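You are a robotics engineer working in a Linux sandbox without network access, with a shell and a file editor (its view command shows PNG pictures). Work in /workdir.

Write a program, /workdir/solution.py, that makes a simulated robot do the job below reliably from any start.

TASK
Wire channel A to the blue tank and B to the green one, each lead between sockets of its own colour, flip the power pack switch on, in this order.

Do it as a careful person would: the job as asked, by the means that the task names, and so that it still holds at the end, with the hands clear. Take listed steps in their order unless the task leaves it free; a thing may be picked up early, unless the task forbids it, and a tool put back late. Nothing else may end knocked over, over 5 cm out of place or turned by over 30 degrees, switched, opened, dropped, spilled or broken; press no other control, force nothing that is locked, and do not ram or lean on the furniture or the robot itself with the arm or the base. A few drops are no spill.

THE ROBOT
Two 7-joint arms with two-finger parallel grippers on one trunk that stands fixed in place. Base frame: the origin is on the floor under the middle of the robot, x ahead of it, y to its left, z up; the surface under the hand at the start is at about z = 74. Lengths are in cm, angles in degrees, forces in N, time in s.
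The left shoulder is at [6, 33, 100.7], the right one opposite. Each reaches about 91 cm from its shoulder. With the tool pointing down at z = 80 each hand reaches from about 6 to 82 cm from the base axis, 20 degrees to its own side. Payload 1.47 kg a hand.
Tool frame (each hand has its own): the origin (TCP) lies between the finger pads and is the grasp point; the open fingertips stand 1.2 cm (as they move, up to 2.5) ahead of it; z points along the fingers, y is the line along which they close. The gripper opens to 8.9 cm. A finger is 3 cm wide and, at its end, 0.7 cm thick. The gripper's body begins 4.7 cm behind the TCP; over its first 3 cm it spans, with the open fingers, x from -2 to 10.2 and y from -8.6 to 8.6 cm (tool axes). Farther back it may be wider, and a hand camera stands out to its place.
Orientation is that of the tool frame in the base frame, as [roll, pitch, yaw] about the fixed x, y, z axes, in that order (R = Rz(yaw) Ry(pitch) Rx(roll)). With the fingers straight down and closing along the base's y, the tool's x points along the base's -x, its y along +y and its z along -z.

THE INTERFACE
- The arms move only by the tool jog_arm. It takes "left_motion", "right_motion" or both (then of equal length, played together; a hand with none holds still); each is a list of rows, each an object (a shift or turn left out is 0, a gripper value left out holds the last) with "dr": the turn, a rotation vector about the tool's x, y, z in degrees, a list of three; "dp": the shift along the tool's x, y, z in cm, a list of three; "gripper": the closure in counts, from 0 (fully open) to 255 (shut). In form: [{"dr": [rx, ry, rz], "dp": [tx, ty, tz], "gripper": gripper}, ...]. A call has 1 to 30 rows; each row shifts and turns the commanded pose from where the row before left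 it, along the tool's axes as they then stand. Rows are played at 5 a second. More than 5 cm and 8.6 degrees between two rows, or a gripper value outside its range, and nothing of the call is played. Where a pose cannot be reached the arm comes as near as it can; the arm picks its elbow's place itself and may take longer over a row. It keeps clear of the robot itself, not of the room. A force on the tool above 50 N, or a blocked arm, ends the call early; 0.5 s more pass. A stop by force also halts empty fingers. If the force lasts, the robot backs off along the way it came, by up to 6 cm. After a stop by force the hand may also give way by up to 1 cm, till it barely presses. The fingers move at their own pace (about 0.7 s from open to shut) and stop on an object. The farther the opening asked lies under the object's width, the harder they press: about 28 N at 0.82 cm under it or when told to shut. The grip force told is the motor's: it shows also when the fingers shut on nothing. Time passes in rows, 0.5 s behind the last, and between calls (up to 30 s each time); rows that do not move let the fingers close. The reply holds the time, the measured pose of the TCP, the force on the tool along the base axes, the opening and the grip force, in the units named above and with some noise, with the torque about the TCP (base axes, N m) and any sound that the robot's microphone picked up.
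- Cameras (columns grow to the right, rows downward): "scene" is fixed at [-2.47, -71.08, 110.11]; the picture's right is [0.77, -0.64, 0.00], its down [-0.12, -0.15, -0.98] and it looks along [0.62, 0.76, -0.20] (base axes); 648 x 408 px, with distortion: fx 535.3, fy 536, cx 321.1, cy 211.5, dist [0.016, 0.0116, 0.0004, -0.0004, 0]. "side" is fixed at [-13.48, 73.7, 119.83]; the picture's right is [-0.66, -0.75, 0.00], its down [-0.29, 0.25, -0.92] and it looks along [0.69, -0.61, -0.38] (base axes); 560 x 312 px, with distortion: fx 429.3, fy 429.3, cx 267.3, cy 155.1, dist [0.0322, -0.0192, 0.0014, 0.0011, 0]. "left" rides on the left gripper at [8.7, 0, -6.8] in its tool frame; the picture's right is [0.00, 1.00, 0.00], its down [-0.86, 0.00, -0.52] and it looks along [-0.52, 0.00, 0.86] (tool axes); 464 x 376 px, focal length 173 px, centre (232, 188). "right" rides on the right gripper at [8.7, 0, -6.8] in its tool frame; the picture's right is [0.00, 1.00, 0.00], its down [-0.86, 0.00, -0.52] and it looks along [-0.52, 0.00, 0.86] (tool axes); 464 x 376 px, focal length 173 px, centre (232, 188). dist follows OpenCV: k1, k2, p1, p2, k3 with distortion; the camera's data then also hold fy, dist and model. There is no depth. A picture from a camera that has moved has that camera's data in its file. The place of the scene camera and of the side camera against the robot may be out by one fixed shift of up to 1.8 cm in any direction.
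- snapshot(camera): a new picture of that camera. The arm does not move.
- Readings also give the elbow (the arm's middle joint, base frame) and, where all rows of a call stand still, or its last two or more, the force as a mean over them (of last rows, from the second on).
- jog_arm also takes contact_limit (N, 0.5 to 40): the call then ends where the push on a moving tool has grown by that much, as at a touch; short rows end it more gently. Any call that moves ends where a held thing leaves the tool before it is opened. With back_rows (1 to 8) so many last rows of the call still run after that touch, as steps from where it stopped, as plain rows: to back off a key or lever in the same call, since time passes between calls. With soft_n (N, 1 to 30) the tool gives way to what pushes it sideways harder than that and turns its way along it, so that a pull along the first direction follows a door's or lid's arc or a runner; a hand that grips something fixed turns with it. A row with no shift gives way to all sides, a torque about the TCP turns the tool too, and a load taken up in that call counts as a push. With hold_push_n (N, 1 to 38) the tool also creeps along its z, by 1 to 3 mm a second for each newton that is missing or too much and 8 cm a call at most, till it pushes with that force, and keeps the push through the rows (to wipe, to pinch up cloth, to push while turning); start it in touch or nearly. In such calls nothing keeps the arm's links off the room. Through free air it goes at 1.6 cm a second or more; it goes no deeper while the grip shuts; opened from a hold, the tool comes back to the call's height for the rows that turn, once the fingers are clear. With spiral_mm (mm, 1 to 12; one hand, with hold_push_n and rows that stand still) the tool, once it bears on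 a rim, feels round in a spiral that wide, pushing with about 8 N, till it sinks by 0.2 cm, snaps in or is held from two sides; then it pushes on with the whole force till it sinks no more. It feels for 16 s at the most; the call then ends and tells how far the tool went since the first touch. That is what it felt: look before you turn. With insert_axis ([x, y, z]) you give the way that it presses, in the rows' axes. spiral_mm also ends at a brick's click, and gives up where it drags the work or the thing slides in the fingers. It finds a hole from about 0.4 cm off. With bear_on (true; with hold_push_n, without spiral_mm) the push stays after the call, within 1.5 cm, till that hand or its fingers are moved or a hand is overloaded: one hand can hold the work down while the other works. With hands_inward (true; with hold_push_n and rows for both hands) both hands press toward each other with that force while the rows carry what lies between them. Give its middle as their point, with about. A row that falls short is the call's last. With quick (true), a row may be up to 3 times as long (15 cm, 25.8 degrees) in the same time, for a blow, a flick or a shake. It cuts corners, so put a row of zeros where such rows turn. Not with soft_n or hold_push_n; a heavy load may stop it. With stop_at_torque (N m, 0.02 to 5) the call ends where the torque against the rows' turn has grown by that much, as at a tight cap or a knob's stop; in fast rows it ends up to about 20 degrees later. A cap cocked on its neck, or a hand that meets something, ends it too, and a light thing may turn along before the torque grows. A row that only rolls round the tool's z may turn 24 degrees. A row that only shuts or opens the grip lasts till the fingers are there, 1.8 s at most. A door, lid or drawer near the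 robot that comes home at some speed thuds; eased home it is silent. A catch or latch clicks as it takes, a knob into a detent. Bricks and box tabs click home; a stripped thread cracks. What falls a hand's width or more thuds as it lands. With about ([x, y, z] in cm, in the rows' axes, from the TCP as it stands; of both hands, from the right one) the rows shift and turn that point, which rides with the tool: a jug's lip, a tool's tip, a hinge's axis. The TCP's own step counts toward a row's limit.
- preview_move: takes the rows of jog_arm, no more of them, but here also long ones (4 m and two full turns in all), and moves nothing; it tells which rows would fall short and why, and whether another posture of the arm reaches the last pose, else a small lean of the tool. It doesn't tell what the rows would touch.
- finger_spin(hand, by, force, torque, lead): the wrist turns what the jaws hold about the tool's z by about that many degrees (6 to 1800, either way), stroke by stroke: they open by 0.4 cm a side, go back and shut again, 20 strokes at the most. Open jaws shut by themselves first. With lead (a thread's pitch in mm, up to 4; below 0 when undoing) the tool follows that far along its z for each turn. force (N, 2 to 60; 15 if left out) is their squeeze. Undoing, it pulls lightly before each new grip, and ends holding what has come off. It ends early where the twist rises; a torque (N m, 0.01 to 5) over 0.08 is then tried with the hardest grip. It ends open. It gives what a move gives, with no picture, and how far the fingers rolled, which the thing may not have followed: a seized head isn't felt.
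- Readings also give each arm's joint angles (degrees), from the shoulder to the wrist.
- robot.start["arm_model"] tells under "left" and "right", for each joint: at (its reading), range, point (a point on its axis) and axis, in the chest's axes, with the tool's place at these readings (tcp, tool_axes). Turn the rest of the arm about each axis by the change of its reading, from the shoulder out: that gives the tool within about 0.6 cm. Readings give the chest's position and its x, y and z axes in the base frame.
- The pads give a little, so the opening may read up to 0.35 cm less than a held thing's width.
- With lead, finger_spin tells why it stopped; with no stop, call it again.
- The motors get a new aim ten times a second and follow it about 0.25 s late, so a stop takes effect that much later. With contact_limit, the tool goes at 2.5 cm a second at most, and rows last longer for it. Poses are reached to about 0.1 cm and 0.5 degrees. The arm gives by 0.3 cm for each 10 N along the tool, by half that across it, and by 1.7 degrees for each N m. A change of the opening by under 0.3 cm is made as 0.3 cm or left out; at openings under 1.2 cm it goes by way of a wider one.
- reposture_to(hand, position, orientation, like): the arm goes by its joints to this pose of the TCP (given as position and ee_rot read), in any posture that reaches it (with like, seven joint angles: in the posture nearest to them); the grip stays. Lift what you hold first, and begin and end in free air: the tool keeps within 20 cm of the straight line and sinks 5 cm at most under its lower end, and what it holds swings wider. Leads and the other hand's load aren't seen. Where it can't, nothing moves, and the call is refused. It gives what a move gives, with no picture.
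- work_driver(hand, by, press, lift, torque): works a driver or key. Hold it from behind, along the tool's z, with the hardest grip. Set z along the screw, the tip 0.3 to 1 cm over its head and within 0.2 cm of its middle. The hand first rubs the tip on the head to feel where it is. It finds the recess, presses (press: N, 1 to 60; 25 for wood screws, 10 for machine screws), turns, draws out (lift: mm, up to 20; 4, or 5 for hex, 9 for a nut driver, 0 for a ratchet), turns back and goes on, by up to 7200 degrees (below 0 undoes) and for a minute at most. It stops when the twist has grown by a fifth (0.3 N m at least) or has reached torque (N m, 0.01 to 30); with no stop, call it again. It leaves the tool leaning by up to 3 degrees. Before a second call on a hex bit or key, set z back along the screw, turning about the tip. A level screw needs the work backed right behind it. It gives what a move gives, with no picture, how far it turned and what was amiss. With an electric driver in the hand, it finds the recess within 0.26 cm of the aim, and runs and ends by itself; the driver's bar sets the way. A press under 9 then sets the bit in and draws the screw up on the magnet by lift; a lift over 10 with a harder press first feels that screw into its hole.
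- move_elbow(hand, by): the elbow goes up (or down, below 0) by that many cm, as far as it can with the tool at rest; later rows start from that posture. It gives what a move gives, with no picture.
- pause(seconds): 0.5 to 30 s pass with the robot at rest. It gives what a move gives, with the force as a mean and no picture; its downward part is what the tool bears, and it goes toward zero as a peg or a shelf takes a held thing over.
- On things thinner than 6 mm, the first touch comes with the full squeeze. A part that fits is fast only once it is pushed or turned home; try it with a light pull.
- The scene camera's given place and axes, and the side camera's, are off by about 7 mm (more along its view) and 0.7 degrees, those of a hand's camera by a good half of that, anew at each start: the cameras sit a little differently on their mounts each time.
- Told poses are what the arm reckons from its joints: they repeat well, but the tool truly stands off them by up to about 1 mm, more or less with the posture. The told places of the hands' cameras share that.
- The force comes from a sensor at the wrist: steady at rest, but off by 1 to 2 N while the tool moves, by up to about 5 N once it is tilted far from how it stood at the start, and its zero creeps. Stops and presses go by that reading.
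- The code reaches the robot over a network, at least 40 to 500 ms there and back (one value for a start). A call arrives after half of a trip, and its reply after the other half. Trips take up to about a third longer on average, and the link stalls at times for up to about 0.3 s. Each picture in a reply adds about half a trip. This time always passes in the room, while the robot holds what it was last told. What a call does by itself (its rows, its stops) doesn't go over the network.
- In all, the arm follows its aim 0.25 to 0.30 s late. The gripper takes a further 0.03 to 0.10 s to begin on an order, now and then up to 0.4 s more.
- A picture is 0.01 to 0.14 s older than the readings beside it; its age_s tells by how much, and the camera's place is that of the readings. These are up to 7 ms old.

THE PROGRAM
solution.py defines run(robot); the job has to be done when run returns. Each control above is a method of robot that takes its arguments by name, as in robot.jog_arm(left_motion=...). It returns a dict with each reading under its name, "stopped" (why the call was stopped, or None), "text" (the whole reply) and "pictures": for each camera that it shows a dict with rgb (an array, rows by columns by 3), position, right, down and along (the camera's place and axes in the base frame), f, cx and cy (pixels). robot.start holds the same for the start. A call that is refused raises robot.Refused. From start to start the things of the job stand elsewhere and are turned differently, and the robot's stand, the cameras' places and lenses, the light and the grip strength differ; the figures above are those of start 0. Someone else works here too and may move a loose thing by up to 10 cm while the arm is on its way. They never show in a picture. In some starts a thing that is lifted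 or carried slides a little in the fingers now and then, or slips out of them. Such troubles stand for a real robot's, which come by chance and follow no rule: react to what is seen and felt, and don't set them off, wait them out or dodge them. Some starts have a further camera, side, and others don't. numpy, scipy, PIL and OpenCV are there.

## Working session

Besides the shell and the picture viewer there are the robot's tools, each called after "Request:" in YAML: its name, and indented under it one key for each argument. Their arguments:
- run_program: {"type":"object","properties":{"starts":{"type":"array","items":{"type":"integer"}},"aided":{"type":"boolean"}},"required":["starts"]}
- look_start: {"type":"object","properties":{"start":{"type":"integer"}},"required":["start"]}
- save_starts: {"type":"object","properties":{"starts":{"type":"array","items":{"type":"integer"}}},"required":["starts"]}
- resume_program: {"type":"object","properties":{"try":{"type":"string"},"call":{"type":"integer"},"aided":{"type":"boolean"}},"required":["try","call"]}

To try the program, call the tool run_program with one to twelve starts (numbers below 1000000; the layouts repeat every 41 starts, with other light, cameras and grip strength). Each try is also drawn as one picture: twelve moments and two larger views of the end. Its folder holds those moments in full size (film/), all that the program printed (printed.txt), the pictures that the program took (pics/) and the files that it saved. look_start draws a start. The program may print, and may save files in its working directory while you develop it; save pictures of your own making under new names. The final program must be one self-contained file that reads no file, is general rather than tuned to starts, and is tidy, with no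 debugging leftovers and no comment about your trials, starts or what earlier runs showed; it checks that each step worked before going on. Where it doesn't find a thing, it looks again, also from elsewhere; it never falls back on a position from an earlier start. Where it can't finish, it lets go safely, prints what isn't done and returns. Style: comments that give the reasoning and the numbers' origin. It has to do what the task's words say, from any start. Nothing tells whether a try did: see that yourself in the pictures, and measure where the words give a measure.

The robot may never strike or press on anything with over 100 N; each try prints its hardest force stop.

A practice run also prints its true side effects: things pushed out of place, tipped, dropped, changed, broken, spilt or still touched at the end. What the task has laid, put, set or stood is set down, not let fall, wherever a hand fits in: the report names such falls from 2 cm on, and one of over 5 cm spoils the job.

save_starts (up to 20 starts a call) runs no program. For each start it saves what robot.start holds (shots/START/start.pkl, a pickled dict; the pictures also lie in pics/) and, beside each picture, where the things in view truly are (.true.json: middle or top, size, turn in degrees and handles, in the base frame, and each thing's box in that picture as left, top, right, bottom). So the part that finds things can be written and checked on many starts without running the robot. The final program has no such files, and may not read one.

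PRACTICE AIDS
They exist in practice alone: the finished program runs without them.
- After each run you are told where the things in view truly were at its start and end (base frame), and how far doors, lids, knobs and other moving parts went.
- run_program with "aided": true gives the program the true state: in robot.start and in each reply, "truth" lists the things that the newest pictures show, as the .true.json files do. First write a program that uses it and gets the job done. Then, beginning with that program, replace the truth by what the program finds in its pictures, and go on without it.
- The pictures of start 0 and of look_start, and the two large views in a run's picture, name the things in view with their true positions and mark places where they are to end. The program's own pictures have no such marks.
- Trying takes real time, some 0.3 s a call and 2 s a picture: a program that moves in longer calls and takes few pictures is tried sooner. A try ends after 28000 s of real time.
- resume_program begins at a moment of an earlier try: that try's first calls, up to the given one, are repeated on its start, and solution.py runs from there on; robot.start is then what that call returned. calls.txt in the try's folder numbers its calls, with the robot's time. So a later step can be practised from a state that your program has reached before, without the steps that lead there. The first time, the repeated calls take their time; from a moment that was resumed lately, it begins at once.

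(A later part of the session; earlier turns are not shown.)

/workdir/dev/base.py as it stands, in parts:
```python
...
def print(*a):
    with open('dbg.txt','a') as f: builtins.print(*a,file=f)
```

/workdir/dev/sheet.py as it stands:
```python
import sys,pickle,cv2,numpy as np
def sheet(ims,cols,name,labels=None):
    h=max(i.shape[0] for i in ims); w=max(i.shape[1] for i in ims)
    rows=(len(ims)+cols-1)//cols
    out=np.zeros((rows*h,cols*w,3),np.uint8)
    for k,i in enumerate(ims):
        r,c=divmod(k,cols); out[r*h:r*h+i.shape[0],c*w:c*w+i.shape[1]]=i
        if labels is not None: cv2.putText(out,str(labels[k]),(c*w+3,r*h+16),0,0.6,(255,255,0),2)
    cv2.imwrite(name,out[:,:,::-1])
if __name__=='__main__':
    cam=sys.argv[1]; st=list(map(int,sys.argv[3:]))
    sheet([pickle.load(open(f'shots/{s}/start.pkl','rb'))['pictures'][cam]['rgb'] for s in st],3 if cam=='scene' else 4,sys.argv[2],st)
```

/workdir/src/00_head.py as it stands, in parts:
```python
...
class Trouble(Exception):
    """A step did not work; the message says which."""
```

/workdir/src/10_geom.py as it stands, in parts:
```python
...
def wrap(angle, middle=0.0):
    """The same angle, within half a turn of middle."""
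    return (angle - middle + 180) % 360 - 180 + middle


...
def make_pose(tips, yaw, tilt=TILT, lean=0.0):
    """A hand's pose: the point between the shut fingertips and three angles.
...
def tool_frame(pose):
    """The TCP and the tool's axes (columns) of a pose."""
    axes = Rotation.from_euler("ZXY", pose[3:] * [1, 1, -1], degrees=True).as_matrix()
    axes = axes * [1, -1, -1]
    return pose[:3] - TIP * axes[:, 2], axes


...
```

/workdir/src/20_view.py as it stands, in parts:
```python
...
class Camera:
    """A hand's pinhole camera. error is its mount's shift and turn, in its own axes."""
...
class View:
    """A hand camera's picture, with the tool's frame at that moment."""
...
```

```bash
cd /workdir && cat src/20_view.py dev/t_cases.py
```

```text
# ---------------------------------------------------------------- pictures

# The hand camera as specified: its place, and the columns right, down and along.
CAMERA_PLACE = np.array([8.65, 0.0, -6.8])
CAMERA_AXES = Rotation.from_euler("xyz", [-31.15, 0, 90], degrees=True).as_matrix()

# Straight pieces of one open finger's outline (tool frame), with a count of samples.
# Walking along them in the picture, the dark finger is on the right.
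FINGER_EDGES = [((1.499, -5.211, 0.201), (1.513, -5.194, 0.950), 6),
                ((1.455, -5.020, 1.118), (1.454, -4.720, 1.118), 3),
                ((1.100, -4.492, 1.142), (-1.100, -4.492, 1.133), 12),
                ((-1.380, -4.432, 0.799), (-1.412, -4.446, -2.001), 16),
                ((1.050, -6.969, -4.244), (1.018, -6.372, -3.613), 12)]


class Camera:
    """A hand's pinhole camera. error is its mount's shift and turn, in its own axes."""

    def __init__(self, picture):
        self.focal = picture["f"]
        self.centre = np.array([picture["cx"], picture["cy"]]) - 0.5    # in pixel indices
        self.error = np.zeros(6)

    def mount(self):
        turn = Rotation.from_rotvec(self.error[3:], degrees=True).as_matrix()
        return CAMERA_PLACE + CAMERA_AXES @ self.error[:3], CAMERA_AXES @ turn

    def project(self, points):
        """Pixels of points given in the tool frame."""
        place, axes = self.mount()
        seen = (points - place) @ axes
        return self.focal * seen[..., :2] / np.maximum(seen[..., 2:], 0.5) + self.centre

    def finger_outline(self, shifts=0.0):
        """Pixels on both open fingers' outlines, and the outward normals there."""
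        points = np.concatenate([np.linspace(a, b, n) for a, b, n in FINGER_EDGES])
        ways = np.concatenate([[np.subtract(b, a)] * n for a, b, n in FINGER_EDGES])
        points = np.r_[points, points * [1, -1, 1]] - shifts
        pixels = self.project(points)
        ways = self.project(points + 0.01 * np.r_[ways, ways * [-1, 1, -1]]) - pixels
        ways /= np.linalg.norm(ways, axis=-1, keepdims=True)
        return pixels, ways[..., ::-1] * [1, -1]

    def search_mount(self, rgb):
        """Shift the mount to where the fingers' outline has most contrast, coarse to fine."""
        grey = np.log(rgb.max(2) + np.float32(20))
        for step, count, reach in ((0.15, 12, 3.0), (0.04, 5, 1.5)):
            smooth = cv2.GaussianBlur(grey, (0, 0), reach / 2)
            line = step * np.arange(-count, count + 1)
            shifts = box(line, line, line)
            pixels, normals = self.finger_outline((shifts @ CAMERA_AXES.T)[:, None])
            outside, inside = (sample(smooth, pixels + s * normals) for s in (reach, -reach))
            self.error[:3] += shifts[np.minimum(outside - inside, 1.0).mean(1).argmax()]

    def finger_edges(self, rgb):
        """The outline as seen, to a fraction of a pixel, and which samples are sound."""
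        pixels, normals = self.finger_outline()
        steps = np.arange(-4, 4.01, 0.25)
        lines = pixels[:, None] + steps[:, None] * normals[:, None]
        grey = cv2.GaussianBlur(rgb.mean(2), (0, 0), 0.7)
        slope = np.gradient(sample(grey, lines, order=3), axis=1)
        weight = np.clip(slope - slope.max(1, keepdims=True) / 2, 1e-9, None)
        found = pixels + (weight @ steps / weight.sum(1))[:, None] * normals
        return found, (slope.max(1) > 2) & within(rgb, pixels, 4)


def sample(image, pixels, order=1):
    return map_coordinates(image, [pixels[..., 1], pixels[..., 0]], order=order, mode="nearest")


def within(image, pixels, margin=0):
    size = np.array(image.shape[1::-1])
    return ((pixels >= margin) & (pixels <= size - 1 - margin)).all(-1)


def disc(diameter):
    size = int(diameter) | 1
    return cv2.getStructuringElement(cv2.MORPH_ELLIPSE, (size, size))


def tint(rgb, colour):
    """How strongly pixels are red, green or blue: near 0 for grey, over 0.2 for the paints."""
    red, green, blue = np.moveaxis(rgb.astype(np.float32), -1, 0)
    excess = {"red": red - np.maximum(green, blue), "green": green - np.maximum(red, blue),
              "blue": blue - (red + green) / 2}[colour]
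    return excess / (red + green + blue + 30)    # the 30 quiets the grain in dark places


class View:
    """A hand camera's picture, with the tool's frame at that moment."""

    def __init__(self, camera, rgb, tcp, axes, opening):
        self.camera, self.rgb, self.tcp, self.axes, self.opening = camera, rgb, tcp, axes, opening

    def eye(self):
        return self.tcp + self.axes @ self.camera.mount()[0]

    def project(self, points):
        return self.camera.project((points - self.tcp) @ self.axes)

    def drop(self, pixels, z):
        """Where the rays through these pixels meet the level plane at height z."""
        flat = (np.asarray(pixels, float) - self.camera.centre) / self.camera.focal
        rays = np.insert(flat, 2, 1.0, axis=-1) @ (self.axes @ self.camera.mount()[1]).T
        eye = self.eye()
        return eye + rays * (z - eye[2]) / np.minimum(rays[..., 2:], -0.05)

    def clear(self, solids=()):
        """Mask of the pixels that neither the gripper nor these convex solids cover."""
        outlines = [self.camera.project(part) for part in gripper_parts(self.opening)]
        mask = np.ones(self.rgb.shape[:2], np.uint8)
        for outline in outlines + [self.project(solid) for solid in solids]:
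            cv2.fillConvexPoly(mask, cv2.convexHull(outline.round().astype(np.int32)), 0)
        return cv2.erode(mask, disc(5), borderValue=0)

    def unwarp(self, points, image=None):
        """The picture, or a mask of its size, sampled at a 2D grid of points in space."""
        image = self.rgb if image is None else image
        pixels = self.project(points).astype(np.float32)
        return cv2.remap(image.astype(np.float32), pixels, None, cv2.INTER_LINEAR)


def plane(origin, across, down, columns, rows):
    """A grid of points in space: origin + column * across + row * down."""
    return origin + columns[None, :, None] * across + rows[:, None, None] * down


# ---------------------------------------------------------------- finding the cases

def painted_patches(view, colour, z):
    """Outlines of a paint in a view, dropped to height z: (area, outline, free) each.

    free tells which outline points are the paint's own edge, not that of a finger
    or of the picture.
    """
    mask = (tint(cv2.GaussianBlur(view.rgb, (0, 0), 0.8), colour) > 0.1).astype(np.uint8)
    clear = cv2.erode(view.clear(), disc(3))
    patches = []
    for contour in cv2.findContours(mask, cv2.RETR_EXTERNAL, cv2.CHAIN_APPROX_NONE)[0]:
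        pixels = contour[:, 0]
        outline = view.drop(pixels, z)[:, :2]
        # Blue table legs and the next bench are beyond the arms' reach.
        if len(pixels) >= 8 and np.all(np.abs(outline.mean(0) - [65, 0]) < [35, 55]):
            patches.append((cv2.contourArea(outline.astype(np.float32)), outline,
                            clear[pixels[:, 1], pixels[:, 0]] > 0))
    return patches


def find_tank(tank, views):
    """Place a tank by fitting its lid's silhouette to the paint. Tells whether it fits."""
    top = TABLE + tank.size[2]
    seen = []
    for view in views:
        area, outline, free = max(painted_patches(view, tank.name, top),
                                  key=lambda patch: patch[0], default=(0, None, None))
        if area > 100 and free.sum() > 40:      # a lid's top alone has 260 cm2
            seen.append((view, outline[free]))
    if not seen:
        return False

    def misfit(place):
        corners = tank.corners(place, LID_BOTTOM)
        return np.concatenate([hull_distance(view.drop(view.project(corners), top)[:, :2], edge)
                               for view, edge in seen])

    middle = np.concatenate([edge for _, edge in seen]).mean(0)
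    fit = min((least_squares(misfit, [*(middle - 5 * ahead(yaw)[:2]), yaw],
                             loss="cauchy", f_scale=0.4) for yaw in (-35, 0, 35)),
              key=lambda result: result.cost)
    if np.median(np.abs(fit.fun)) > 0.5 or abs(fit.x[2]) > 75:
        return False
    tank.place = fit.x
    return True


def pack_front():
    """Points on the pack's front (own axes) and their colours: labels and rings on grey."""
    points = box((0,), np.arange(-10, 10.1, 0.4), SOCKET_Z + np.arange(-1.6, 3.7, 0.4))
    colours = np.full(points.shape, 1.0)
    label = (np.abs(np.abs(points[:, 1]) - 5) < 3.5) & (np.abs(points[:, 2] - SOCKET_Z - 2.6) < 1)
    colours[label] = 0.25, 0.35, 0.55
    for left, colour in ((7.1, 0.2), (2.9, (1, 0.3, 0.3)), (-2.9, 0.2), (-7.1, (1, 0.3, 0.3))):
        colours[np.hypot(points[:, 1] - left, points[:, 2] - SOCKET_Z) < RING_OUTER] = colour
    return points, colours


def find_pack(pack, views):
    """Place the pack by its green rocker, and turn it about that till its front matches."""
    points, colours = pack_front()
    masks = [view.clear() for view in views]

    def mismatch(place):
        front = pack.to_base(points, place)[None]
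        scores, weights = [0.0], [0.2]      # a front that nobody sees does not match
        for view, mask in zip(views, masks):
            shown = view.unwarp(front, mask)[0] > 0.5
            if shown.mean() > 0.3 and (front[0, 0] - view.eye()) @ ahead(place[2]) > 3:
                seen, model = view.unwarp(front)[0, shown], colours[shown]
                seen, model = seen - seen.mean(0), model - model.mean(0)
                scores.append((seen * model).sum()
                              / (np.linalg.norm(seen) * np.linalg.norm(model) + 1e-6))
                weights.append(shown.mean())
        return -np.average(scores, weights=weights)

    rockers = [outline.mean(0) for view in views
               for area, outline, _ in painted_patches(view, "green", ROCKER_Z) if 1.5 < area < 12]
    guesses = [np.r_[rocker - ROCKER_BACK * ahead(yaw)[:2], yaw]
               for rocker in rockers for yaw in range(-40, 41, 4)]
    if not guesses:
        return False
    place, worst = refine(mismatch, min(guesses, key=mismatch), [0.5, 0.5, 3])
    if worst > -0.45:
        return False
    pack.place = place
    return True


def refine(cost, guess, steps):
    """The nearest minimum of a cost, and its value."""
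    simplex = np.r_[np.zeros((1, len(steps))), np.eye(len(steps))]
    fit = minimize(lambda scaled: cost(guess + scaled * steps), simplex[0], method="Nelder-Mead",
                   options={"initial_simplex": simplex, "xatol": 0.05, "fatol": 1e-3})
    return guess + fit.x * steps, fit.fun


def find_ring(view, socket, reach):
    """The pixel of an empty socket's middle, within reach of where it is expected, or None."""
    yaw, step, radius = socket.case.place[2], 0.04, RING_OUTER + 0.2
    sight = socket.mouth() - view.eye()
    if sight @ ahead(yaw) < 0.2 * np.linalg.norm(sight):    # the front is seen edge-on
        return None
    half, margin = int(radius / step), int(reach / step)
    line = step * np.arange(-half - margin, half + margin + 1)
    front = plane(socket.mouth(), ahead(yaw - 90), -UP, line, line)
    rgb = view.unwarp(front)
    # Red and black rings both lack green and blue; the fronts all have one of them.
    light = rgb[..., 1] + rgb[..., 2]
    away = np.hypot(*np.meshgrid(line[margin:-margin], line[margin:-margin]))
    ring = (away < RING_OUTER) & (away > RING_INNER)
    model = cv2.GaussianBlur(1 - (ring | (away < HOLE)).astype(np.float32), (0, 0), 1.5)
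    scores = cv2.matchTemplate(light, model, cv2.TM_CCOEFF_NORMED,
                               mask=(away < radius).astype(np.float32))
    shown = cv2.matchTemplate(view.unwarp(front, view.clear()), ring.astype(np.float32),
                              cv2.TM_CCORR) / ring.sum()
    scores = np.where((shown > 0.97) & np.isfinite(scores), scores, 0)
    row, column = np.unravel_index(scores.argmax(), scores.shape)
    if scores[row, column] < 0.6 or not 0 < min(row, column) <= max(row, column) < 2 * margin:
        return None
    paint = rgb[row:row + len(ring), column:column + len(ring)][ring].mean(0)
    if (tint(paint, "red") > 0.06) != (socket.colour == "red"):
        return None
    return view.project(front[row + half, column + half])


def calibrate(camera, views, cases=()):
    """Fit a camera's mount, and the cases' places, to its open-handed views.

    The fingers fix the mount's shift. Rings seen from several sides fix its turn.
    """
    for reach in (1.2, 0.5):
        edges = [camera.finger_edges(view.rgb) for view in views]
        rings = [(view, socket, find_ring(view, socket, reach))
                 for view in views for case in cases for socket in case.sockets]
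        rings = [ring for ring in rings if ring[2] is not None]
        before = np.array([case.place for case in cases]).reshape(-1, 3)

        def misfit(values):
            camera.error, bloom, places = values[:6].copy(), values[6], values[7:].reshape(-1, 3)
            for case, place in zip(cases, places):
                case.place = place.copy()
            pixels, normals = camera.finger_outline()
            # Each term is divided by its scatter; bloom is how far light eats into dark edges.
            return np.concatenate(
                [(((pixels - found) * normals).sum(1) + bloom)[sound] / 0.4
                 for found, sound in edges]
                + [(view.project(socket.mouth()) - pixel) / 0.4 for view, socket, pixel in rings]
                + [camera.error[3:] / 0.3, [bloom / 0.15], ((places - before) / [1, 1, 3]).ravel()])

        misfit(least_squares(misfit, np.r_[camera.error, 0, before.ravel()], loss="soft_l1").x)


import glob,pickle,json,time,sys
exec(''.join(open(f).read() for f in sorted(glob.glob('/workdir/src/[0-2]*.py'))))
sys.path.insert(0,'dev')
from sheet import sheet
np.set_printoptions(precision=2,suppress=True,linewidth=200)
ims=[]
for s in range(20):
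    st=pickle.load(open(f'shots/{s}/start.pkl','rb'));T={t['name']:t for f in glob.glob(f'shots/{s}/pics/*.true.json') for t in json.load(open(f))['things']}
    V=[];t0=time.time()
    for h in('left','right'):
        p=st['pictures'][h];c=Camera(p);c.search_mount(p['rgb'])
        v=View(c,p['rgb'],np.array(st[h+'_position']),Rotation.from_euler('xyz',st[h+'_ee_rot'],degrees=True).as_matrix(),8.88);calibrate(c,[v]);V.append(v)
    C=[Case('blue',(12.2,21.4,9.4)),Case('pack',(18,21,9.2)),Case('green',(12.2,21.4,9.4))]
    ok=[find_tank(C[0],V),find_pack(C[1],V),find_tank(C[2],V)]
    out=[]
    for c,k in zip(C,ok):
        if not k: out.append('NONE');continue
        if c.name=='pack':
            t=T['power pack switch'];yaw=np.degrees(np.arctan2(-t['axis'][0],t['axis'][1]));tr=np.r_[(t['centre']-2.3*ahead(yaw))[:2],yaw]
        else:
            t=T.get(c.name+' blotting tank')
            tr=np.r_[(t['centre']-6.1*ahead(t['yaw']+90))[:2],t['yaw']+90] if t else None
        out.append(f'{c.place.round(0)}'+(f' e{(c.place-tr).round(1)}' if tr is not None else ''))
    print(s,'%.1f'%(time.time()-t0),V[0].camera.error[:3],V[1].camera.error[:3],*out)
    if s in(1,2,13,14):
        v=V[0];im=v.rgb.copy();im[v.clear()==0]//=2;im[v.clear()==0,0]+=80;ims.append(im)
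sheet(ims,4,'view/a.png')
```

```bash
cd /workdir && cat dev/base.py dev/e3.py dev/show.py; cat dev/e5.py
```

```text
import time,pickle
import numpy as np, cv2
from scipy.spatial.transform import Rotation as Rot
np.set_printoptions(precision=2,suppress=True,linewidth=200)
def frame(yaw,tilt,roll=0):
    """camera on far side; yaw = heading of tool x; tilt = fingers lean ahead"""
    return Rot.from_euler('ZYX',[yaw,-tilt,180+roll],degrees=True).as_matrix()
class B:
    def __init__(s,robot):
        s.r=robot; s.last=robot.start; s.log=[]
    def pose(s,h):
        return np.array(s.last[h+'_position'],float),Rot.from_euler('xyz',s.last[h+'_ee_rot'],degrees=True).as_matrix()
    def rows(s,h,p,R,g=None,step=4.0,turn=8.0,n=None):
        p0,R0=s.pose(h)
        p=p0 if p is None else np.array(p,float); R=R0 if R is None else R
        rv=Rot.from_matrix(R0.T@R).as_rotvec(degrees=True)
        n=n or max(1,int(np.ceil(max(np.linalg.norm(p-p0)/step,np.linalg.norm(rv)/turn))))
        out=[];Rc=R0;dR=Rot.from_rotvec(rv/n,degrees=True).as_matrix()
        for i in range(n):
            r={'dp':list(map(float,Rc.T@(p-p0)/n)),'dr':list(map(float,rv/n))}
            if g is not None:r['gripper']=g
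            out.append(r);Rc=Rc@dR
        return out
    def jog(s,h,rows,quiet=False,**k):
        for i in range(0,len(rows),30):
            t=time.time();s.last=s.r.jog_arm(**{h+'_motion':rows[i:i+30]},**k)
            l=s.last
            if not quiet: print('jog',h,len(rows),'real %.1f'%(time.time()-t),'t',l['time_s'],l[h+'_position'],l[h+'_ee_rot'],'F',l[h+'_contact_force'],'op',l[h+'_opening'],l[h+'_grip_force'],l[h+'_joint angles'],l['stopped'],list(l.get('pictures',{})))
            if l['stopped']:break
        return s.last
    def move(s,h,p=None,R=None,g=None,step=4.0,**k):
        return s.jog(h,s.rows(h,p,R,g,step),**k)
    def snap(s,c,tag=''):
        t=time.time();r=s.r.snapshot(camera=c)
        d={k:v for k,v in s.last.items() if k not in('pictures','text','arm_model')}
        d.update({k:v for k,v in r.items() if k!='pictures'});d['pic']=r['pictures'][c];d['cam']=c;d['tag']=tag
        s.log.append(d);print('snap',len(s.log)-1,c,tag,'real %.1f'%(time.time()-t))
        return d
    def save(s): pickle.dump(s.log,open('log.pkl','wb'))
import builtins
def print(*a):
    with open('dbg.txt','a') as f: builtins.print(*a,file=f)
TILT=10
def unit(a): a=np.radians(a);return np.array([np.cos(a),np.sin(a),0])
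def plugs(tr):
    ends=[np.array(q) for t in tr if 'corners' in t for q in t['corners']]
    out=[]
    for t in tr:
        if 'plug' in t['name']:
            c=np.array(t['centre']);e=min(ends,key=lambda q:abs(np.linalg.norm(q-c)-2.65));u=(c-e)/np.linalg.norm(c-e)
            out.append((t['name'].split()[0],c-0.35*u,np.degrees(np.arctan2(u[1],u[0])),t))
    return out
def run(robot):
    b=B(robot)
    T={t['name']:t for t in robot.start['truth']}
    def sock(name,lat):
        t=T[name];a=t['yaw']+90;p=np.array(t['centre'])-t['size'][1]/2*unit(a)+lat*unit(a+90);p[2]=78.8;return p,a
    def extra(): print('   ',[l for l in b.last['text'].split('\n') if not l.startswith(('left_','right_','chest','time_s')) and 'joints allow' not in l])
    def look():
        tr=b.snap('side')['truth']+b.snap('scene')['truth']
        for t in tr:
            if 'plug' not in t['name'] and 'lead' not in t['name']:
                if T[t['name']]['centre']!=t['centre']: print('MOVED',t)
                T[t['name']]=t
        return tr
    try:
        b.move('right',[33,-35,100],frame(90,0));b.move('right',[35,-35,100],frame(60,10))
        b.move('left',[36,25,100],frame(-90,0))
        jobs=[('left','black',[40.9,13.2],'blue blotting tank',6),('left','black',[36.7,15.9],'power pack',7.1),
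              ('left','red',[33.6,7.8],'blue blotting tank',-6),('left','red',[28.7,7],'power pack',2.9)]
        for h,col,xy,dev,lat in jobs:
            tr=look()
            _,c,yaw,t=min((p for p in plugs(tr) if p[0]==col and p[1][2]<76),key=lambda p:np.linalg.norm(p[1][:2]-xy));print('PLUG',c,yaw)
            R=frame(yaw,TILT);tip=c-0.25*unit(yaw);tip[2]=74.12+1.5*np.sin(np.radians(TILT));p=tip-2.5*R[:,2]
            b.move(h,p+[0,0,10],R,g=165);b.move(h,p+[0,0,2],R);b.snap(h,'above');b.move(h,p,R,contact_limit=8);b.move(h,p,R,contact_limit=8)
            b.jog(h,[{'gripper':255}]);b.snap(h,'held')
            p0,R0=b.pose(h);pin=R0.T@(c+3.2*unit(yaw)-p0);pin[1]=0;print('pin',pin)
            b.move(h,p0+[0,0,4.2],R,contact_limit=12)
            s,a=sock(dev,lat);R=frame(a,TILT);n=unit(a)
            b.move(h,s-9*n-R@pin,R,contact_limit=12);extra();b.snap(h,'before')
            b.move(h,s-3*n-R@pin,R);b.snap(h,'near')
            b.move(h,s-0.5*n-R@pin,R);b.move(h,s-0.5*n-R@pin,R)
            f=lambda:print('   truth',[(np.round([(np.array(t['centre'])-s)@n+2.85,(np.array(t['centre'])-s)@unit(a+90),t['centre'][2]-78.8],2),t['tilt']) for t in look() if 'plug' in t['name'] and np.linalg.norm(t['centre']-s)<4.5][:1])
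            f()
            b.jog(h,[{}]*5,hold_push_n=25,spiral_mm=4,insert_axis=list(map(float,R.T@n)));extra();f()
            b.jog(h,[{'gripper':180}]);extra();p0,R0=b.pose(h);b.move(h,p0-0.5*n+[0,0,3]);b.move(h,p0-10*n+[0,0,4]);b.snap(h,'after');f()
    finally: b.save()
import sys,pickle,cv2
sys.path.insert(0,'/workdir/dev')
from sheet import sheet
L=pickle.load(open(sys.argv[1]+'/log.pkl','rb'));sc=float(sys.argv[2]);cols=int(sys.argv[3])
idx=list(map(int,sys.argv[4:])) or range(len(L))
sheet([cv2.resize(L[i]['pic']['rgb'],None,fx=sc,fy=sc,interpolation=cv2.INTER_CUBIC if sc>1 else cv2.INTER_AREA) for i in idx],cols,'view/a.png',['%d %s'%(i,L[i]['tag']) for i in idx])
def unit(a): a=np.radians(a);return np.array([np.cos(a),np.sin(a),0])
def run(robot):
    b=B(robot);h='left'
    p0,R0=b.pose(h)
    if p0[2]<78:
        a=-121;n=unit(a);l=unit(a+90);M=np.array([n,l,[0,0,1]])
        b.move(h,p0+[0,0,1.5],R0)
        for i in range(22):
            b.jog(h,[{'dp':list(map(float,R0.T@n*(0.5 if i<6 else 1.2)))}],quiet=True,contact_limit=15);L=b.last
            print(i,M@(b.pose(h)[0]-p0),'F',M@L[h+'_contact_force'],L['stopped'],[(t['centre'],t.get('yaw')) for t in b.snap('side')['truth'] if ('blue' in t['name'] or 'black' in t['name']) and t['centre'][1]>12] if i%2 else '')
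        b.move(h,p0+[-8,0,5],frame(0,20));b.snap(h);b.save()
        return
    a=12 if p0[1]>20 else 9;n=unit(a);l=unit(a+90);M=np.array([n,l,[0,0,1]]);F=np.zeros(3)
    for i in range(26):
        b.jog(h,[{'dp':list(map(float,R0.T@(n*(0.15 if i>1 else 0.5)+0.02*F[1]*l+[0,0,0.02*F[2]])))}],quiet=True);L=b.last;F=M@L[h+'_contact_force']
        print(i,M@(b.pose(h)[0]-p0),L[h+'_ee_rot'],'F',F,L.get('heard'),[(t['centre'],t['yaw']) for t in b.snap('side')['truth'] if 'blue' in t['name']] if i%2 else '')
```

```bash
cd /workdir && python dev/t_cases.py; cat dev/sheet.py dev/m5.py
```

```text
0 1.2 [ 0.15 -0.28 -0.69] [-0.2  -0.08 -0.63] [53. 31. -1.] e[-0.   0.2 -2.6] [61.  5.  6.] e[ 0.  -0.  -0.1] NONE
1 0.9 [-0.19 -0.22 -0.96] [-0.02 -0.41  0.02] NONE NONE [ 62. -25. -31.]
2 1.0 [-0.   -0.11  0.24] [ 0.07 -0.15 -0.54] NONE NONE NONE
3 1.0 [-0.18 -0.08  0.5 ] [0.11 0.11 0.42] [61. 25. -5.] e[0.6 0.7 0.3] [51.  0. -8.] e[-0.   0.1 -0. ] NONE
4 1.1 [-0.03 -0.08 -0.54] [0.12 0.14 0.75] [58. 32. -3.] NONE NONE
5 1.4 [ 0.22 -0.17  0.58] [ 0.13  0.05 -0.96] [70. 33. 17.] NONE NONE
6 1.6 [0.08 0.01 0.17] [-0.05  0.27 -0.09] NONE NONE NONE
7 1.1 [-0.06 -0.19  0.1 ] [-0.18  0.08 -0.11] [52. 20.  1.] [57. -6.  1.] e[ 0.  -0.1  0.2] [ 59. -29. -26.]
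8 0.9 [-0.39  0.11 -0.  ] [-0.18 -0.1  -0.8 ] [66. 26.  5.] NONE NONE
9 1.0 [-0.33 -0.56  0.45] [-0.34 -0.45 -0.96] NONE NONE NONE
10 1.5 [-0.2  -0.15  0.49] [-0.14 -0.22 -0.51] [59. 20. 12.] e[ 0.4 -0.2  0.7] [60. -6.  8.] e[-0.1  0.  -0.1] [ 68. -29.  -4.]
11 1.2 [-0.11 -0.3   0.68] [ 0.22 -0.    0.04] [60. 31. 16.] [56.  5.  7.] e[-0.1 -0.1 -0. ] NONE
12 1.4 [ 0.42  0.36 -0.94] [ 0.17 -0.01 -0.68] [59. 16. 14.] e[1.  0.  1.4] NONE [ 73. -35.   5.]
13 1.5 [0.08 0.15 0.06] [ 0.2   0.3  -0.05] NONE [66.  5. -4.] e[0.1 0.1 0.9] [ 71. -22.  -4.]
14 1.6 [-0.52  0.05  1.05] [-0.13 -0.11  0.03] NONE NONE [ 62. -21.  -6.]
15 1.7 [-0.31  0.08 -0.51] [ 0.08 -0.34  0.24] [49. 24. 21.] e[ 0.1 -0.1 -0.3] [50.  0. -2.] e[-0.1 -0.2 -0.5] NONE
16 1.1 [0.18 0.08 0.28] [-0.37 -0.03  1.12] [51. 22. -1.] e[ 0.2 -0.2 -0.8] [55. -5.  1.] e[-0.  -0.1  0. ] NONE
17 1.1 [ 0.08 -0.1   0.71] [ 0.15 -0.27 -0.24] [50. 25.  9.] e[-0.2  0.1 -3.2] [57.  0.  9.] e[-0.1  0.   0.3] NONE
18 0.9 [-0.44  0.05 -0.44] [-0.2  -0.45  0.09] [67. 23. -2.] NONE NONE
19 1.2 [ 0.08 -0.43 -0.68] [ 0.34 -0.05 -0.66] NONE NONE NONE
import sys,pickle,cv2,numpy as np
def sheet(ims,cols,name,labels=None):
    h=max(i.shape[0] for i in ims); w=max(i.shape[1] for i in ims)
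    rows=(len(ims)+cols-1)//cols
    out=np.zeros((rows*h,cols*w,3),np.uint8)
    for k,i in enumerate(ims):
        r,c=divmod(k,cols); out[r*h:r*h+i.shape[0],c*w:c*w+i.shape[1]]=i
        if labels is not None: cv2.putText(out,str(labels[k]),(c*w+3,r*h+16),0,0.6,(255,255,0),2)
    cv2.imwrite(name,out[:,:,::-1])
if __name__=='__main__':
    cam=sys.argv[1]; st=list(map(int,sys.argv[3:]))
    sheet([pickle.load(open(f'shots/{s}/start.pkl','rb'))['pictures'][cam]['rgb'] for s in st],3 if cam=='scene' else 4,sys.argv[2],st)
from ba import *
from sheet import sheet
L,o=solve('runs/003_start1',0,False);d,P=o['left']
u=P[3]-P[0];u[2]=0;u/=np.linalg.norm(u);c=P.mean(0);n=np.cross([0,0,1],u)
def rect(pic,d,P,u,v,w,h,s):
    gx=np.arange(-w,w,s);gy=np.arange(-h,h,s);G=P+gx[None,:,None]*u+gy[:,None,None]*v
    uv=proj(pic,d,G).astype(np.float32);im=cv2.remap(pic['rgb'],uv[...,0],uv[...,1],cv2.INTER_CUBIC)
    for x in range(-int(w),int(w)+1):
        for y in range(-int(h),int(h)+1): cv2.circle(im,(int(round((x+w)/s)),int(round((y+h)/s))),3 if x==y==0 else 1,(255,255,0),-1)
    return im
a=rect(L[3]['pic'],d,c,u,np.array([0,0,-1]),11,5,0.025);print(a[100,150],a[280,400],a[175,156],a[175,324])
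b=rect(L[10]['pic'],d,c+2.3*n+[0,0,4.9],u,-n,3,5,0.025);e=rect(L[1]['pic'],d,c+2.3*n+[0,0,4.9],u,-n,3,5,0.025)
cv2.imwrite('view/a.png',np.hstack([a,b,e])[...,::-1])
```

View /workdir/view/a.png

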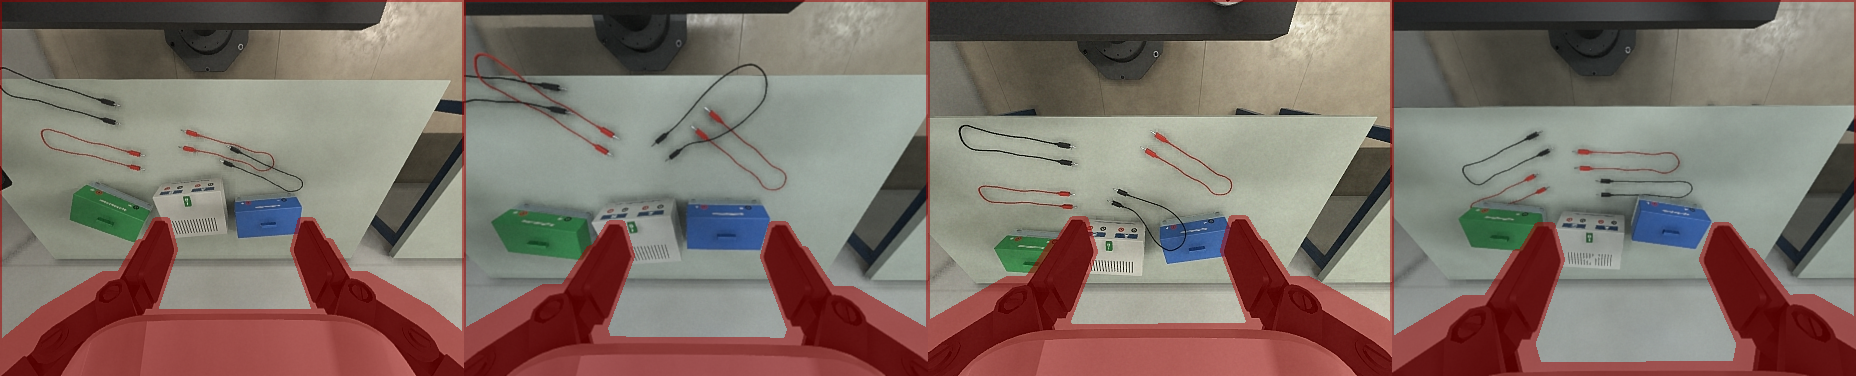

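```bash
cd /workdir && python -c "
import pickle
L=pickle.load(open('runs/004_start17/log.pkl','rb'))
print([(i,d['tag']) for i,d in enumerate(L) if d['cam']=='left'])
for t in L[0]['truth']: print(t)
"; python dev/show.py runs/004_start17 1.3 3 2 3 4 5 10 24 
```

```text
[(2, 'above'), (3, 'held'), (4, 'before'), (5, 'near'), (10, 'after'), (15, 'above'), (16, 'held'), (17, 'before'), (18, 'near'), (23, 'after'), (28, 'above'), (29, 'held'), (30, 'before'), (31, 'near'), (36, 'after'), (41, 'above'), (42, 'held'), (43, 'before'), (44, 'near'), (49, 'after')]
{'name': 'red lead', 'centre': [28.6, 22.9, 74.2], 'corners': [[33.2, 10.4, 74.6], [28.5, 34.3, 74.2], [24.9, 33.5, 74.2], [28.3, 9.6, 74.6]], 'top_z': 74.6}
{'name': 'red plug', 'centre': [28.7, 7.0, 74.6], 'size': [1.2, 1.2, 5.7], 'yaw': 101.0, 'tilt': 90, 'foot_top_z': [74.0, 75.2]}
{'name': 'red plug', 'centre': [33.6, 7.8, 74.6], 'size': [1.2, 1.2, 5.7], 'yaw': 103.0, 'tilt': 90, 'foot_top_z': [74.0, 75.2]}
{'name': 'black lead', 'centre': [47.2, 27.8, 74.2], 'corners': [[54.5, 36.5, 74.2], [51.7, 38.2, 74.2], [38.1, 18.2, 74.6], [42.3, 15.5, 74.6]], 'top_z': 74.6}
{'name': 'black plug', 'centre': [36.7, 15.9, 74.6], 'size': [1.2, 1.2, 5.7], 'yaw': 61.0, 'tilt': 90, 'foot_top_z': [74.0, 75.2]}
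{'name': 'black plug', 'centre': [40.9, 13.2, 74.6], 'size': [1.2, 1.2, 5.7], 'yaw': 55.0, 'tilt': 90, 'foot_top_z': [74.0, 75.2]}
{'name': 'black lead', 'centre': [39.0, -17.4, 74.3], 'corners': [[46.3, -25.8, 74.2], [35.1, -4.6, 74.6], [30.8, -7.2, 74.6], [41.9, -27.8, 74.3]], 'top_z': 74.6}
{'name': 'black plug', 'centre': [29.6, -4.9, 74.6], 'size': [1.2, 1.2, 5.7], 'yaw': 97.0, 'tilt': 90, 'foot_top_z': [74.0, 75.2]}
{'name': 'black plug', 'centre': [33.9, -2.2, 74.6], 'size': [1.2, 1.2, 5.7], 'yaw': 116.0, 'tilt': 90, 'foot_top_z': [74.0, 75.2]}
{'name': 'red lead', 'centre': [35.3, -19.3, 74.4], 'corners': [[44.3, -9.3, 74.6], [39.5, -7.0, 74.7], [27.7, -27.2, 74.2], [31.7, -29.4, 74.2]], 'top_z': 74.7}
{'name': 'red plug', 'centre': [40.9, -4.8, 74.6], 'size': [1.2, 1.2, 5.7], 'yaw': -121.0, 'tilt': 88, 'foot_top_z': [74.0, 75.3]}
{'name': 'red plug', 'centre': [45.4, -6.9, 74.6], 'size': [1.2, 1.2, 5.7], 'yaw': -114.0, 'tilt': 90, 'foot_top_z': [74.0, 75.2]}
{'name': 'power pack switch', 'centre': [59.0, 0.4, 83.4], 'handles': [[58.9, 0.4, 83.9]], 'moves': 'turns', 'axis': [-0.15, 0.99, 0.0], 'pivot': [59.0, 0.4, 83.2], 'now': -12.0, 'shut_open': [-12.0, 12.0]}
{'name': 'blue blotting tank', 'centre': [55.8, 26.5, 79.3], 'size': [21.4, 12.2, 10.6], 'yaw': -78.0, 'tilt': 0, 'foot_top_z': [74.0, 84.6]}
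{'name': 'green blotting tank', 'centre': [58.6, -24.3, 79.3], 'size': [21.4, 12.2, 10.6], 'yaw': -107.0, 'tilt': 0, 'foot_top_z': [74.0, 84.6]}
{'name': 'power pack', 'centre': [65.6, 1.4, 78.6], 'size': [21.0, 18.0, 9.2], 'yaw': -81.0, 'tilt': 0, 'foot_top_z': [74.0, 83.2]}
```

View /workdir/view/a.png

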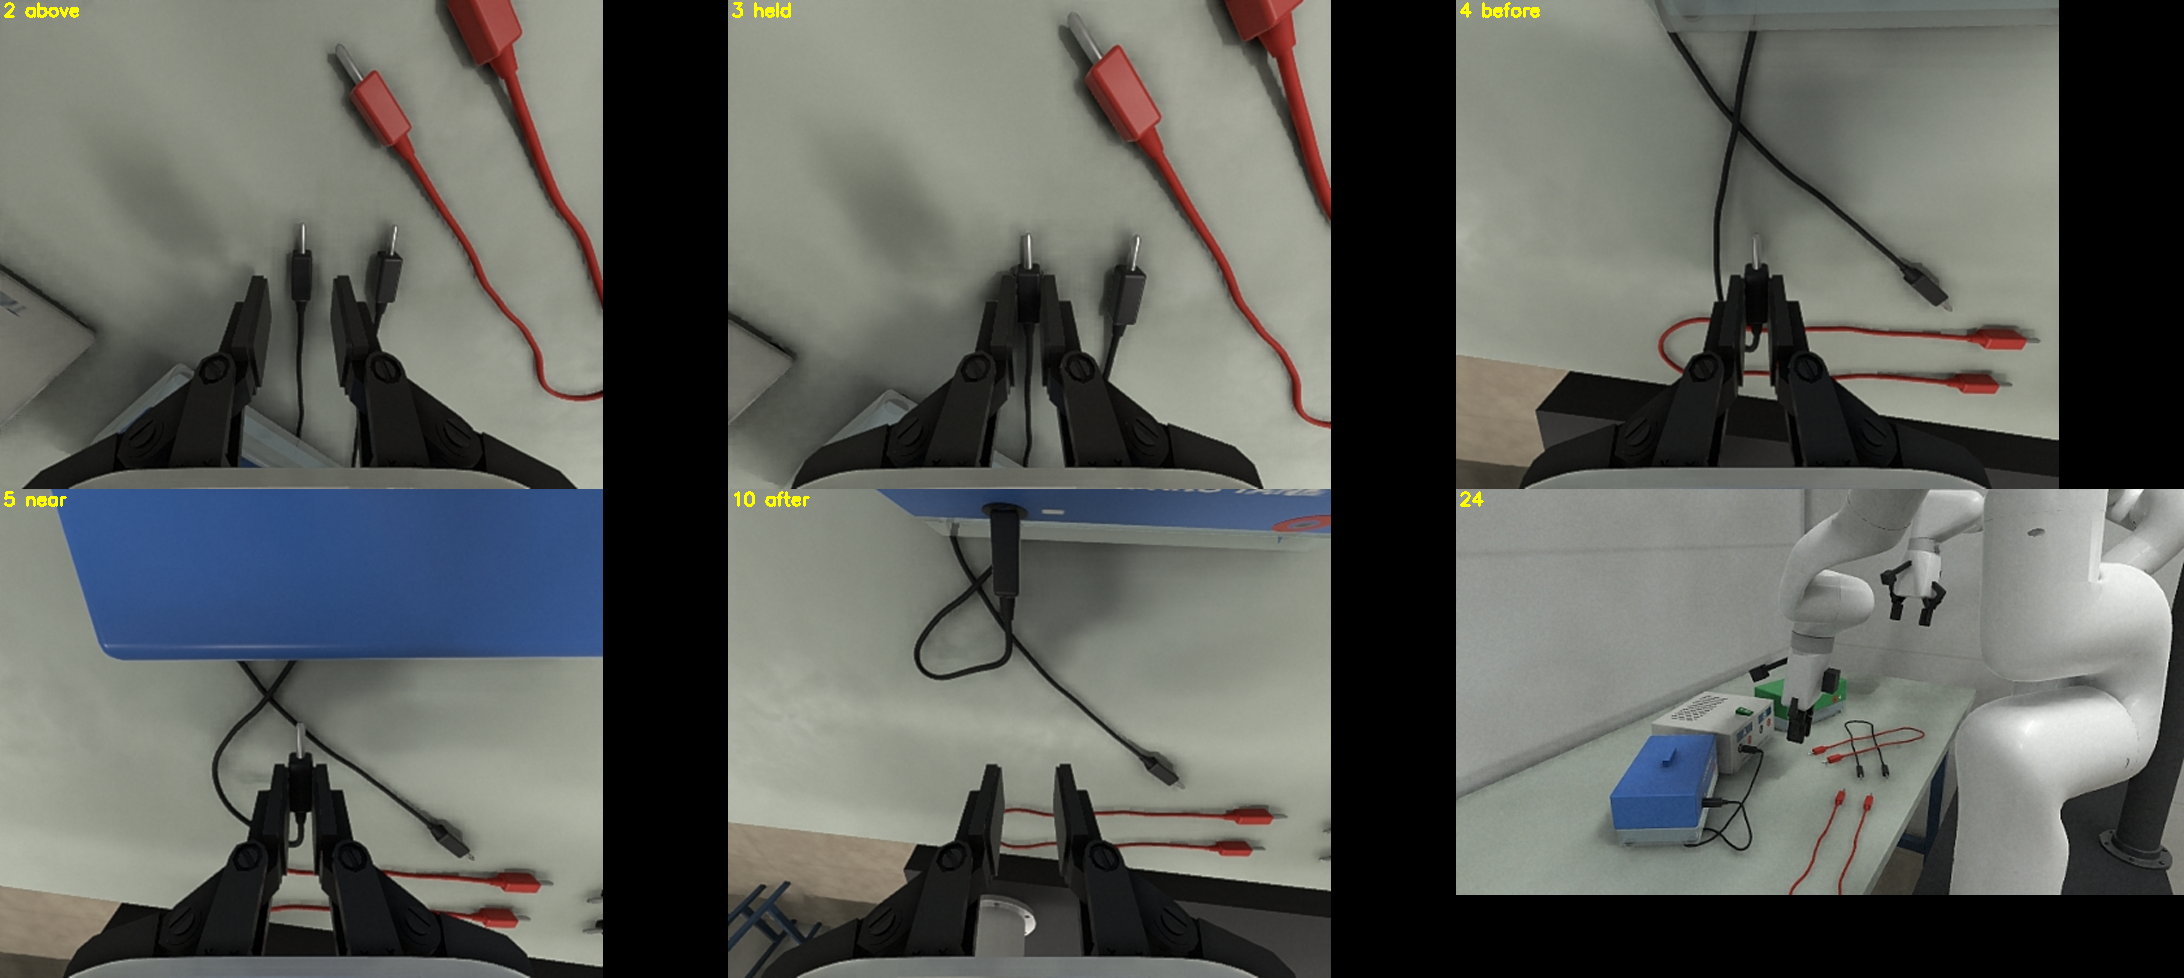

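```bash
cd /workdir && cat > src/40_hand.py <<'EOF'
# ---------------------------------------------------------------- the hands

class Hand:
    """One arm with its gripper and camera. Both hands share the newest readings."""

    def __init__(self, robot, readings, name):
        self.robot, self.readings, self.name = robot, readings, name
        self.side = 1 if name == "left" else -1
        self.camera = Camera(robot.start["pictures"][name])

    def read(self, key):
        return np.array(self.readings[f"{self.name}_{key}"], float)

    def frame(self):
        axes = Rotation.from_euler("xyz", self.read("ee_rot"), degrees=True).as_matrix()
        return self.read("position"), axes

    def within_wrist(self, yaw):
        """The heading as the wrist can reach it: its dead spot is behind, on the outside."""
        return wrap(yaw, -25 * self.side)

    def pose(self):
        tcp, axes = self.frame()
        yaw, lean, tilt = Rotation.from_matrix(axes * [1, -1, -1]).as_euler("ZXY", degrees=True)
        return make_pose(tcp + TIP * axes[:, 2], self.within_wrist(yaw), -tilt, lean)

    def path(self, poses, step=4.0):
        """Poses from here through the given ones, no more than a row's length apart."""
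        path = [self.pose()]
        for pose in poses:
            change = np.r_[pose[:3], self.within_wrist(pose[3]), pose[4:]] - path[-1]
            turn = np.linalg.norm(change[3:])
            count = int(max(np.linalg.norm(change[:3]) / step, turn / (1.7 * step))) + 1
            path += list(np.linspace(path[-1], path[-1] + change, count + 1)[1:])
        return path

    def rows(self, poses, step=4.0):
        frames = [tool_frame(pose) for pose in self.path(poses, step)]
        return [{"dp": ((end - start) @ axes).tolist(),
                 "dr": Rotation.from_matrix(axes.T @ turned).as_rotvec(degrees=True).tolist()}
                for (start, axes), (end, turned) in zip(frames, frames[1:])]

    def note(self, reply):
        self.readings.update(reply, heard=reply.get("heard") or "")

    def play(self, rows, **options):
        """Play rows, 30 to a call. Tells whether they ran to their end."""
        for first in range(0, len(rows), 30):
            motion = {f"{self.name}_motion": rows[first:first + 30]}
            self.note(self.robot.jog_arm(**motion, **options))
            if self.readings["stopped"]:
                return False
        return True

    def move(self, *poses, step=4.0):
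        """Go through poses in free air."""
        self.play(self.rows(poses, step))
        miss = self.pose() - poses[-1]
        if np.linalg.norm(miss[:3]) > 1 or np.abs(wrap(miss[3:])).max() > 4:
            raise Trouble(f"the {self.name} hand did not get where it was sent")

    def grip(self, opening):
        self.play([{"gripper": round(255 * (1 - opening / WIDE))}])

    def look(self):
        rgb = self.robot.snapshot(camera=self.name)["pictures"][self.name]["rgb"]
        return View(self.camera, rgb, *self.frame(), float(self.read("opening")))


EOF
cat > dev/wrap.py <<'EOF'

# ---- dev wrapper
import pickle as _pk, time as _tm, traceback as _tb, builtins as _bi
np.set_printoptions(precision=2,suppress=True,linewidth=220)
def dbg(*a):
    with open('dbg.txt','a') as f: _bi.print(*a,file=f)
class _Spy:
    def __init__(s,r): s._r=r; s.start=r.start; s.Refused=r.Refused; s.log=[]; s.last=dict(r.start); s.n=0; s.t0=_tm.time()
    def __getattr__(s,name):
        def f(**k):
            L=getattr(s._r,name)(**k); s.n+=1
            who='/'.join(x.name for x in _tb.extract_stack()[-6:-1] if x.name not in('play','look','run','_run','<listcomp>','<module>','main','g'))
            if name=='snapshot':
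                c=k['camera'];d={a:v for a,v in s.last.items() if a not in('pictures','text','arm_model')}
                d.update({a:v for a,v in L.items() if a!='pictures'});d['pic']=L['pictures'][c];d['cam']=c;d['tag']=who.split('/')[-1]
                s.log.append(d);dbg('#%d'%s.n,'SNAP',len(s.log)-1,c,who)
            elif name!='preview_move':
                s.last.update(L);h=k.get('hand') or ('left' if 'left_motion' in k else 'right')
                if not (who.split('/')[-1]=='nudge' and not L['stopped']): dbg('#%d'%s.n,'t%.0f/%.0f'%(L['time_s'],_tm.time()-s.t0),name[:3],h[0],who,L[h+'_position'],L[h+'_ee_rot'],'F',L[h+'_contact_force'],'op',L[h+'_opening'],np.round(L[h+'_joint angles']).astype(int),L['stopped'] or '',L.get('heard',''))
            return L
        return f
_run=run
def run(robot):
    global SPY
    SPY=_Spy(robot)
    try: _run(SPY)
    except Exception: dbg(_tb.format_exc()); raise
    finally: _pk.dump(SPY.log,open('log.pkl','wb'))
EOF
cat > dev/e6.py <<'EOF'
def run(robot):
    R=dict(robot.start);H=[Hand(robot,R,n) for n in('left','right')]
    def both(f):
        rows=[h.rows([f(h.side)]) for h in H];n=max(map(len,rows));rows=[r+[{}]*(n-len(r)) for r in rows]
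        H[0].note(robot.jog_arm(left_motion=rows[0],right_motion=rows[1]))
        for h in H:h.look()
    for h in H:h.look()
    both(lambda s:make_pose([50,20*s,96],-180*s,-15))
    both(lambda s:make_pose([46,24*s,92],-120*s,10))
    both(lambda s:make_pose([30,17*s,92],0,30))
    robot.snapshot(camera='scene')
EOF
cat src/[0-4]*.py dev/e6.py dev/wrap.py > solution.py; python -c "
import pickle
for s in range(0,20,2):
    st=pickle.load(open(f'shots/{s}/start.pkl','rb'));print(s,st['left_position'],st['left_ee_rot'],st['right_position'],st['right_ee_rot'],st['chest position'])"
```

```text
0 [38.99, 25.06, 111.56] [-179.9, 0.0, 180.0] [36.92, -13.11, 109.52] [180.0, 0.0, -180.0] [-0.0, -0.0, 100.7]
2 [37.04, 27.74, 110.1] [180.0, 0.0, -179.9] [37.56, -10.95, 116.1] [180.0, 0.0, -180.0] [0.01, 0.01, 100.7]
4 [33.57, 20.18, 116.49] [-180.0, 0.0, 180.0] [37.83, -10.09, 115.74] [180.0, 0.0, -180.0] [0.02, -0.01, 100.71]
6 [39.66, 23.82, 109.89] [-180.0, -0.1, -180.0] [38.81, -4.85, 112.39] [180.0, -0.1, -179.9] [-0.0, 0.01, 100.71]
8 [36.26, 14.75, 109.37] [180.0, 0.0, 180.0] [36.89, -13.2, 114.93] [-180.0, 0.0, -180.0] [-0.0, 0.0, 100.7]
10 [37.95, 9.63, 112.64] [-180.0, 0.0, 180.0] [33.02, -21.04, 113.81] [180.0, -0.1, -179.9] [-0.01, -0.0, 100.71]
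12 [37.33, 12.05, 112.92] [179.9, 0.2, 179.9] [34.16, -19.18, 117.13] [-180.0, 0.0, 179.9] [0.02, 0.0, 100.69]
14 [35.55, 16.44, 115.22] [180.0, 0.0, -180.0] [37.98, -9.48, 112.48] [-180.0, 0.0, 180.0] [-0.01, -0.0, 100.71]
16 [38.35, 7.96, 109.61] [-180.0, 0.0, 180.0] [35.16, -17.29, 110.86] [-180.0, 0.0, -180.0] [0.01, -0.0, 100.71]
18 [36.48, 14.42, 112.25] [-180.0, 0.0, 180.0] [34.59, -18.34, 118.11] [180.0, 0.0, 180.0] [0.02, -0.0, 100.71]
```

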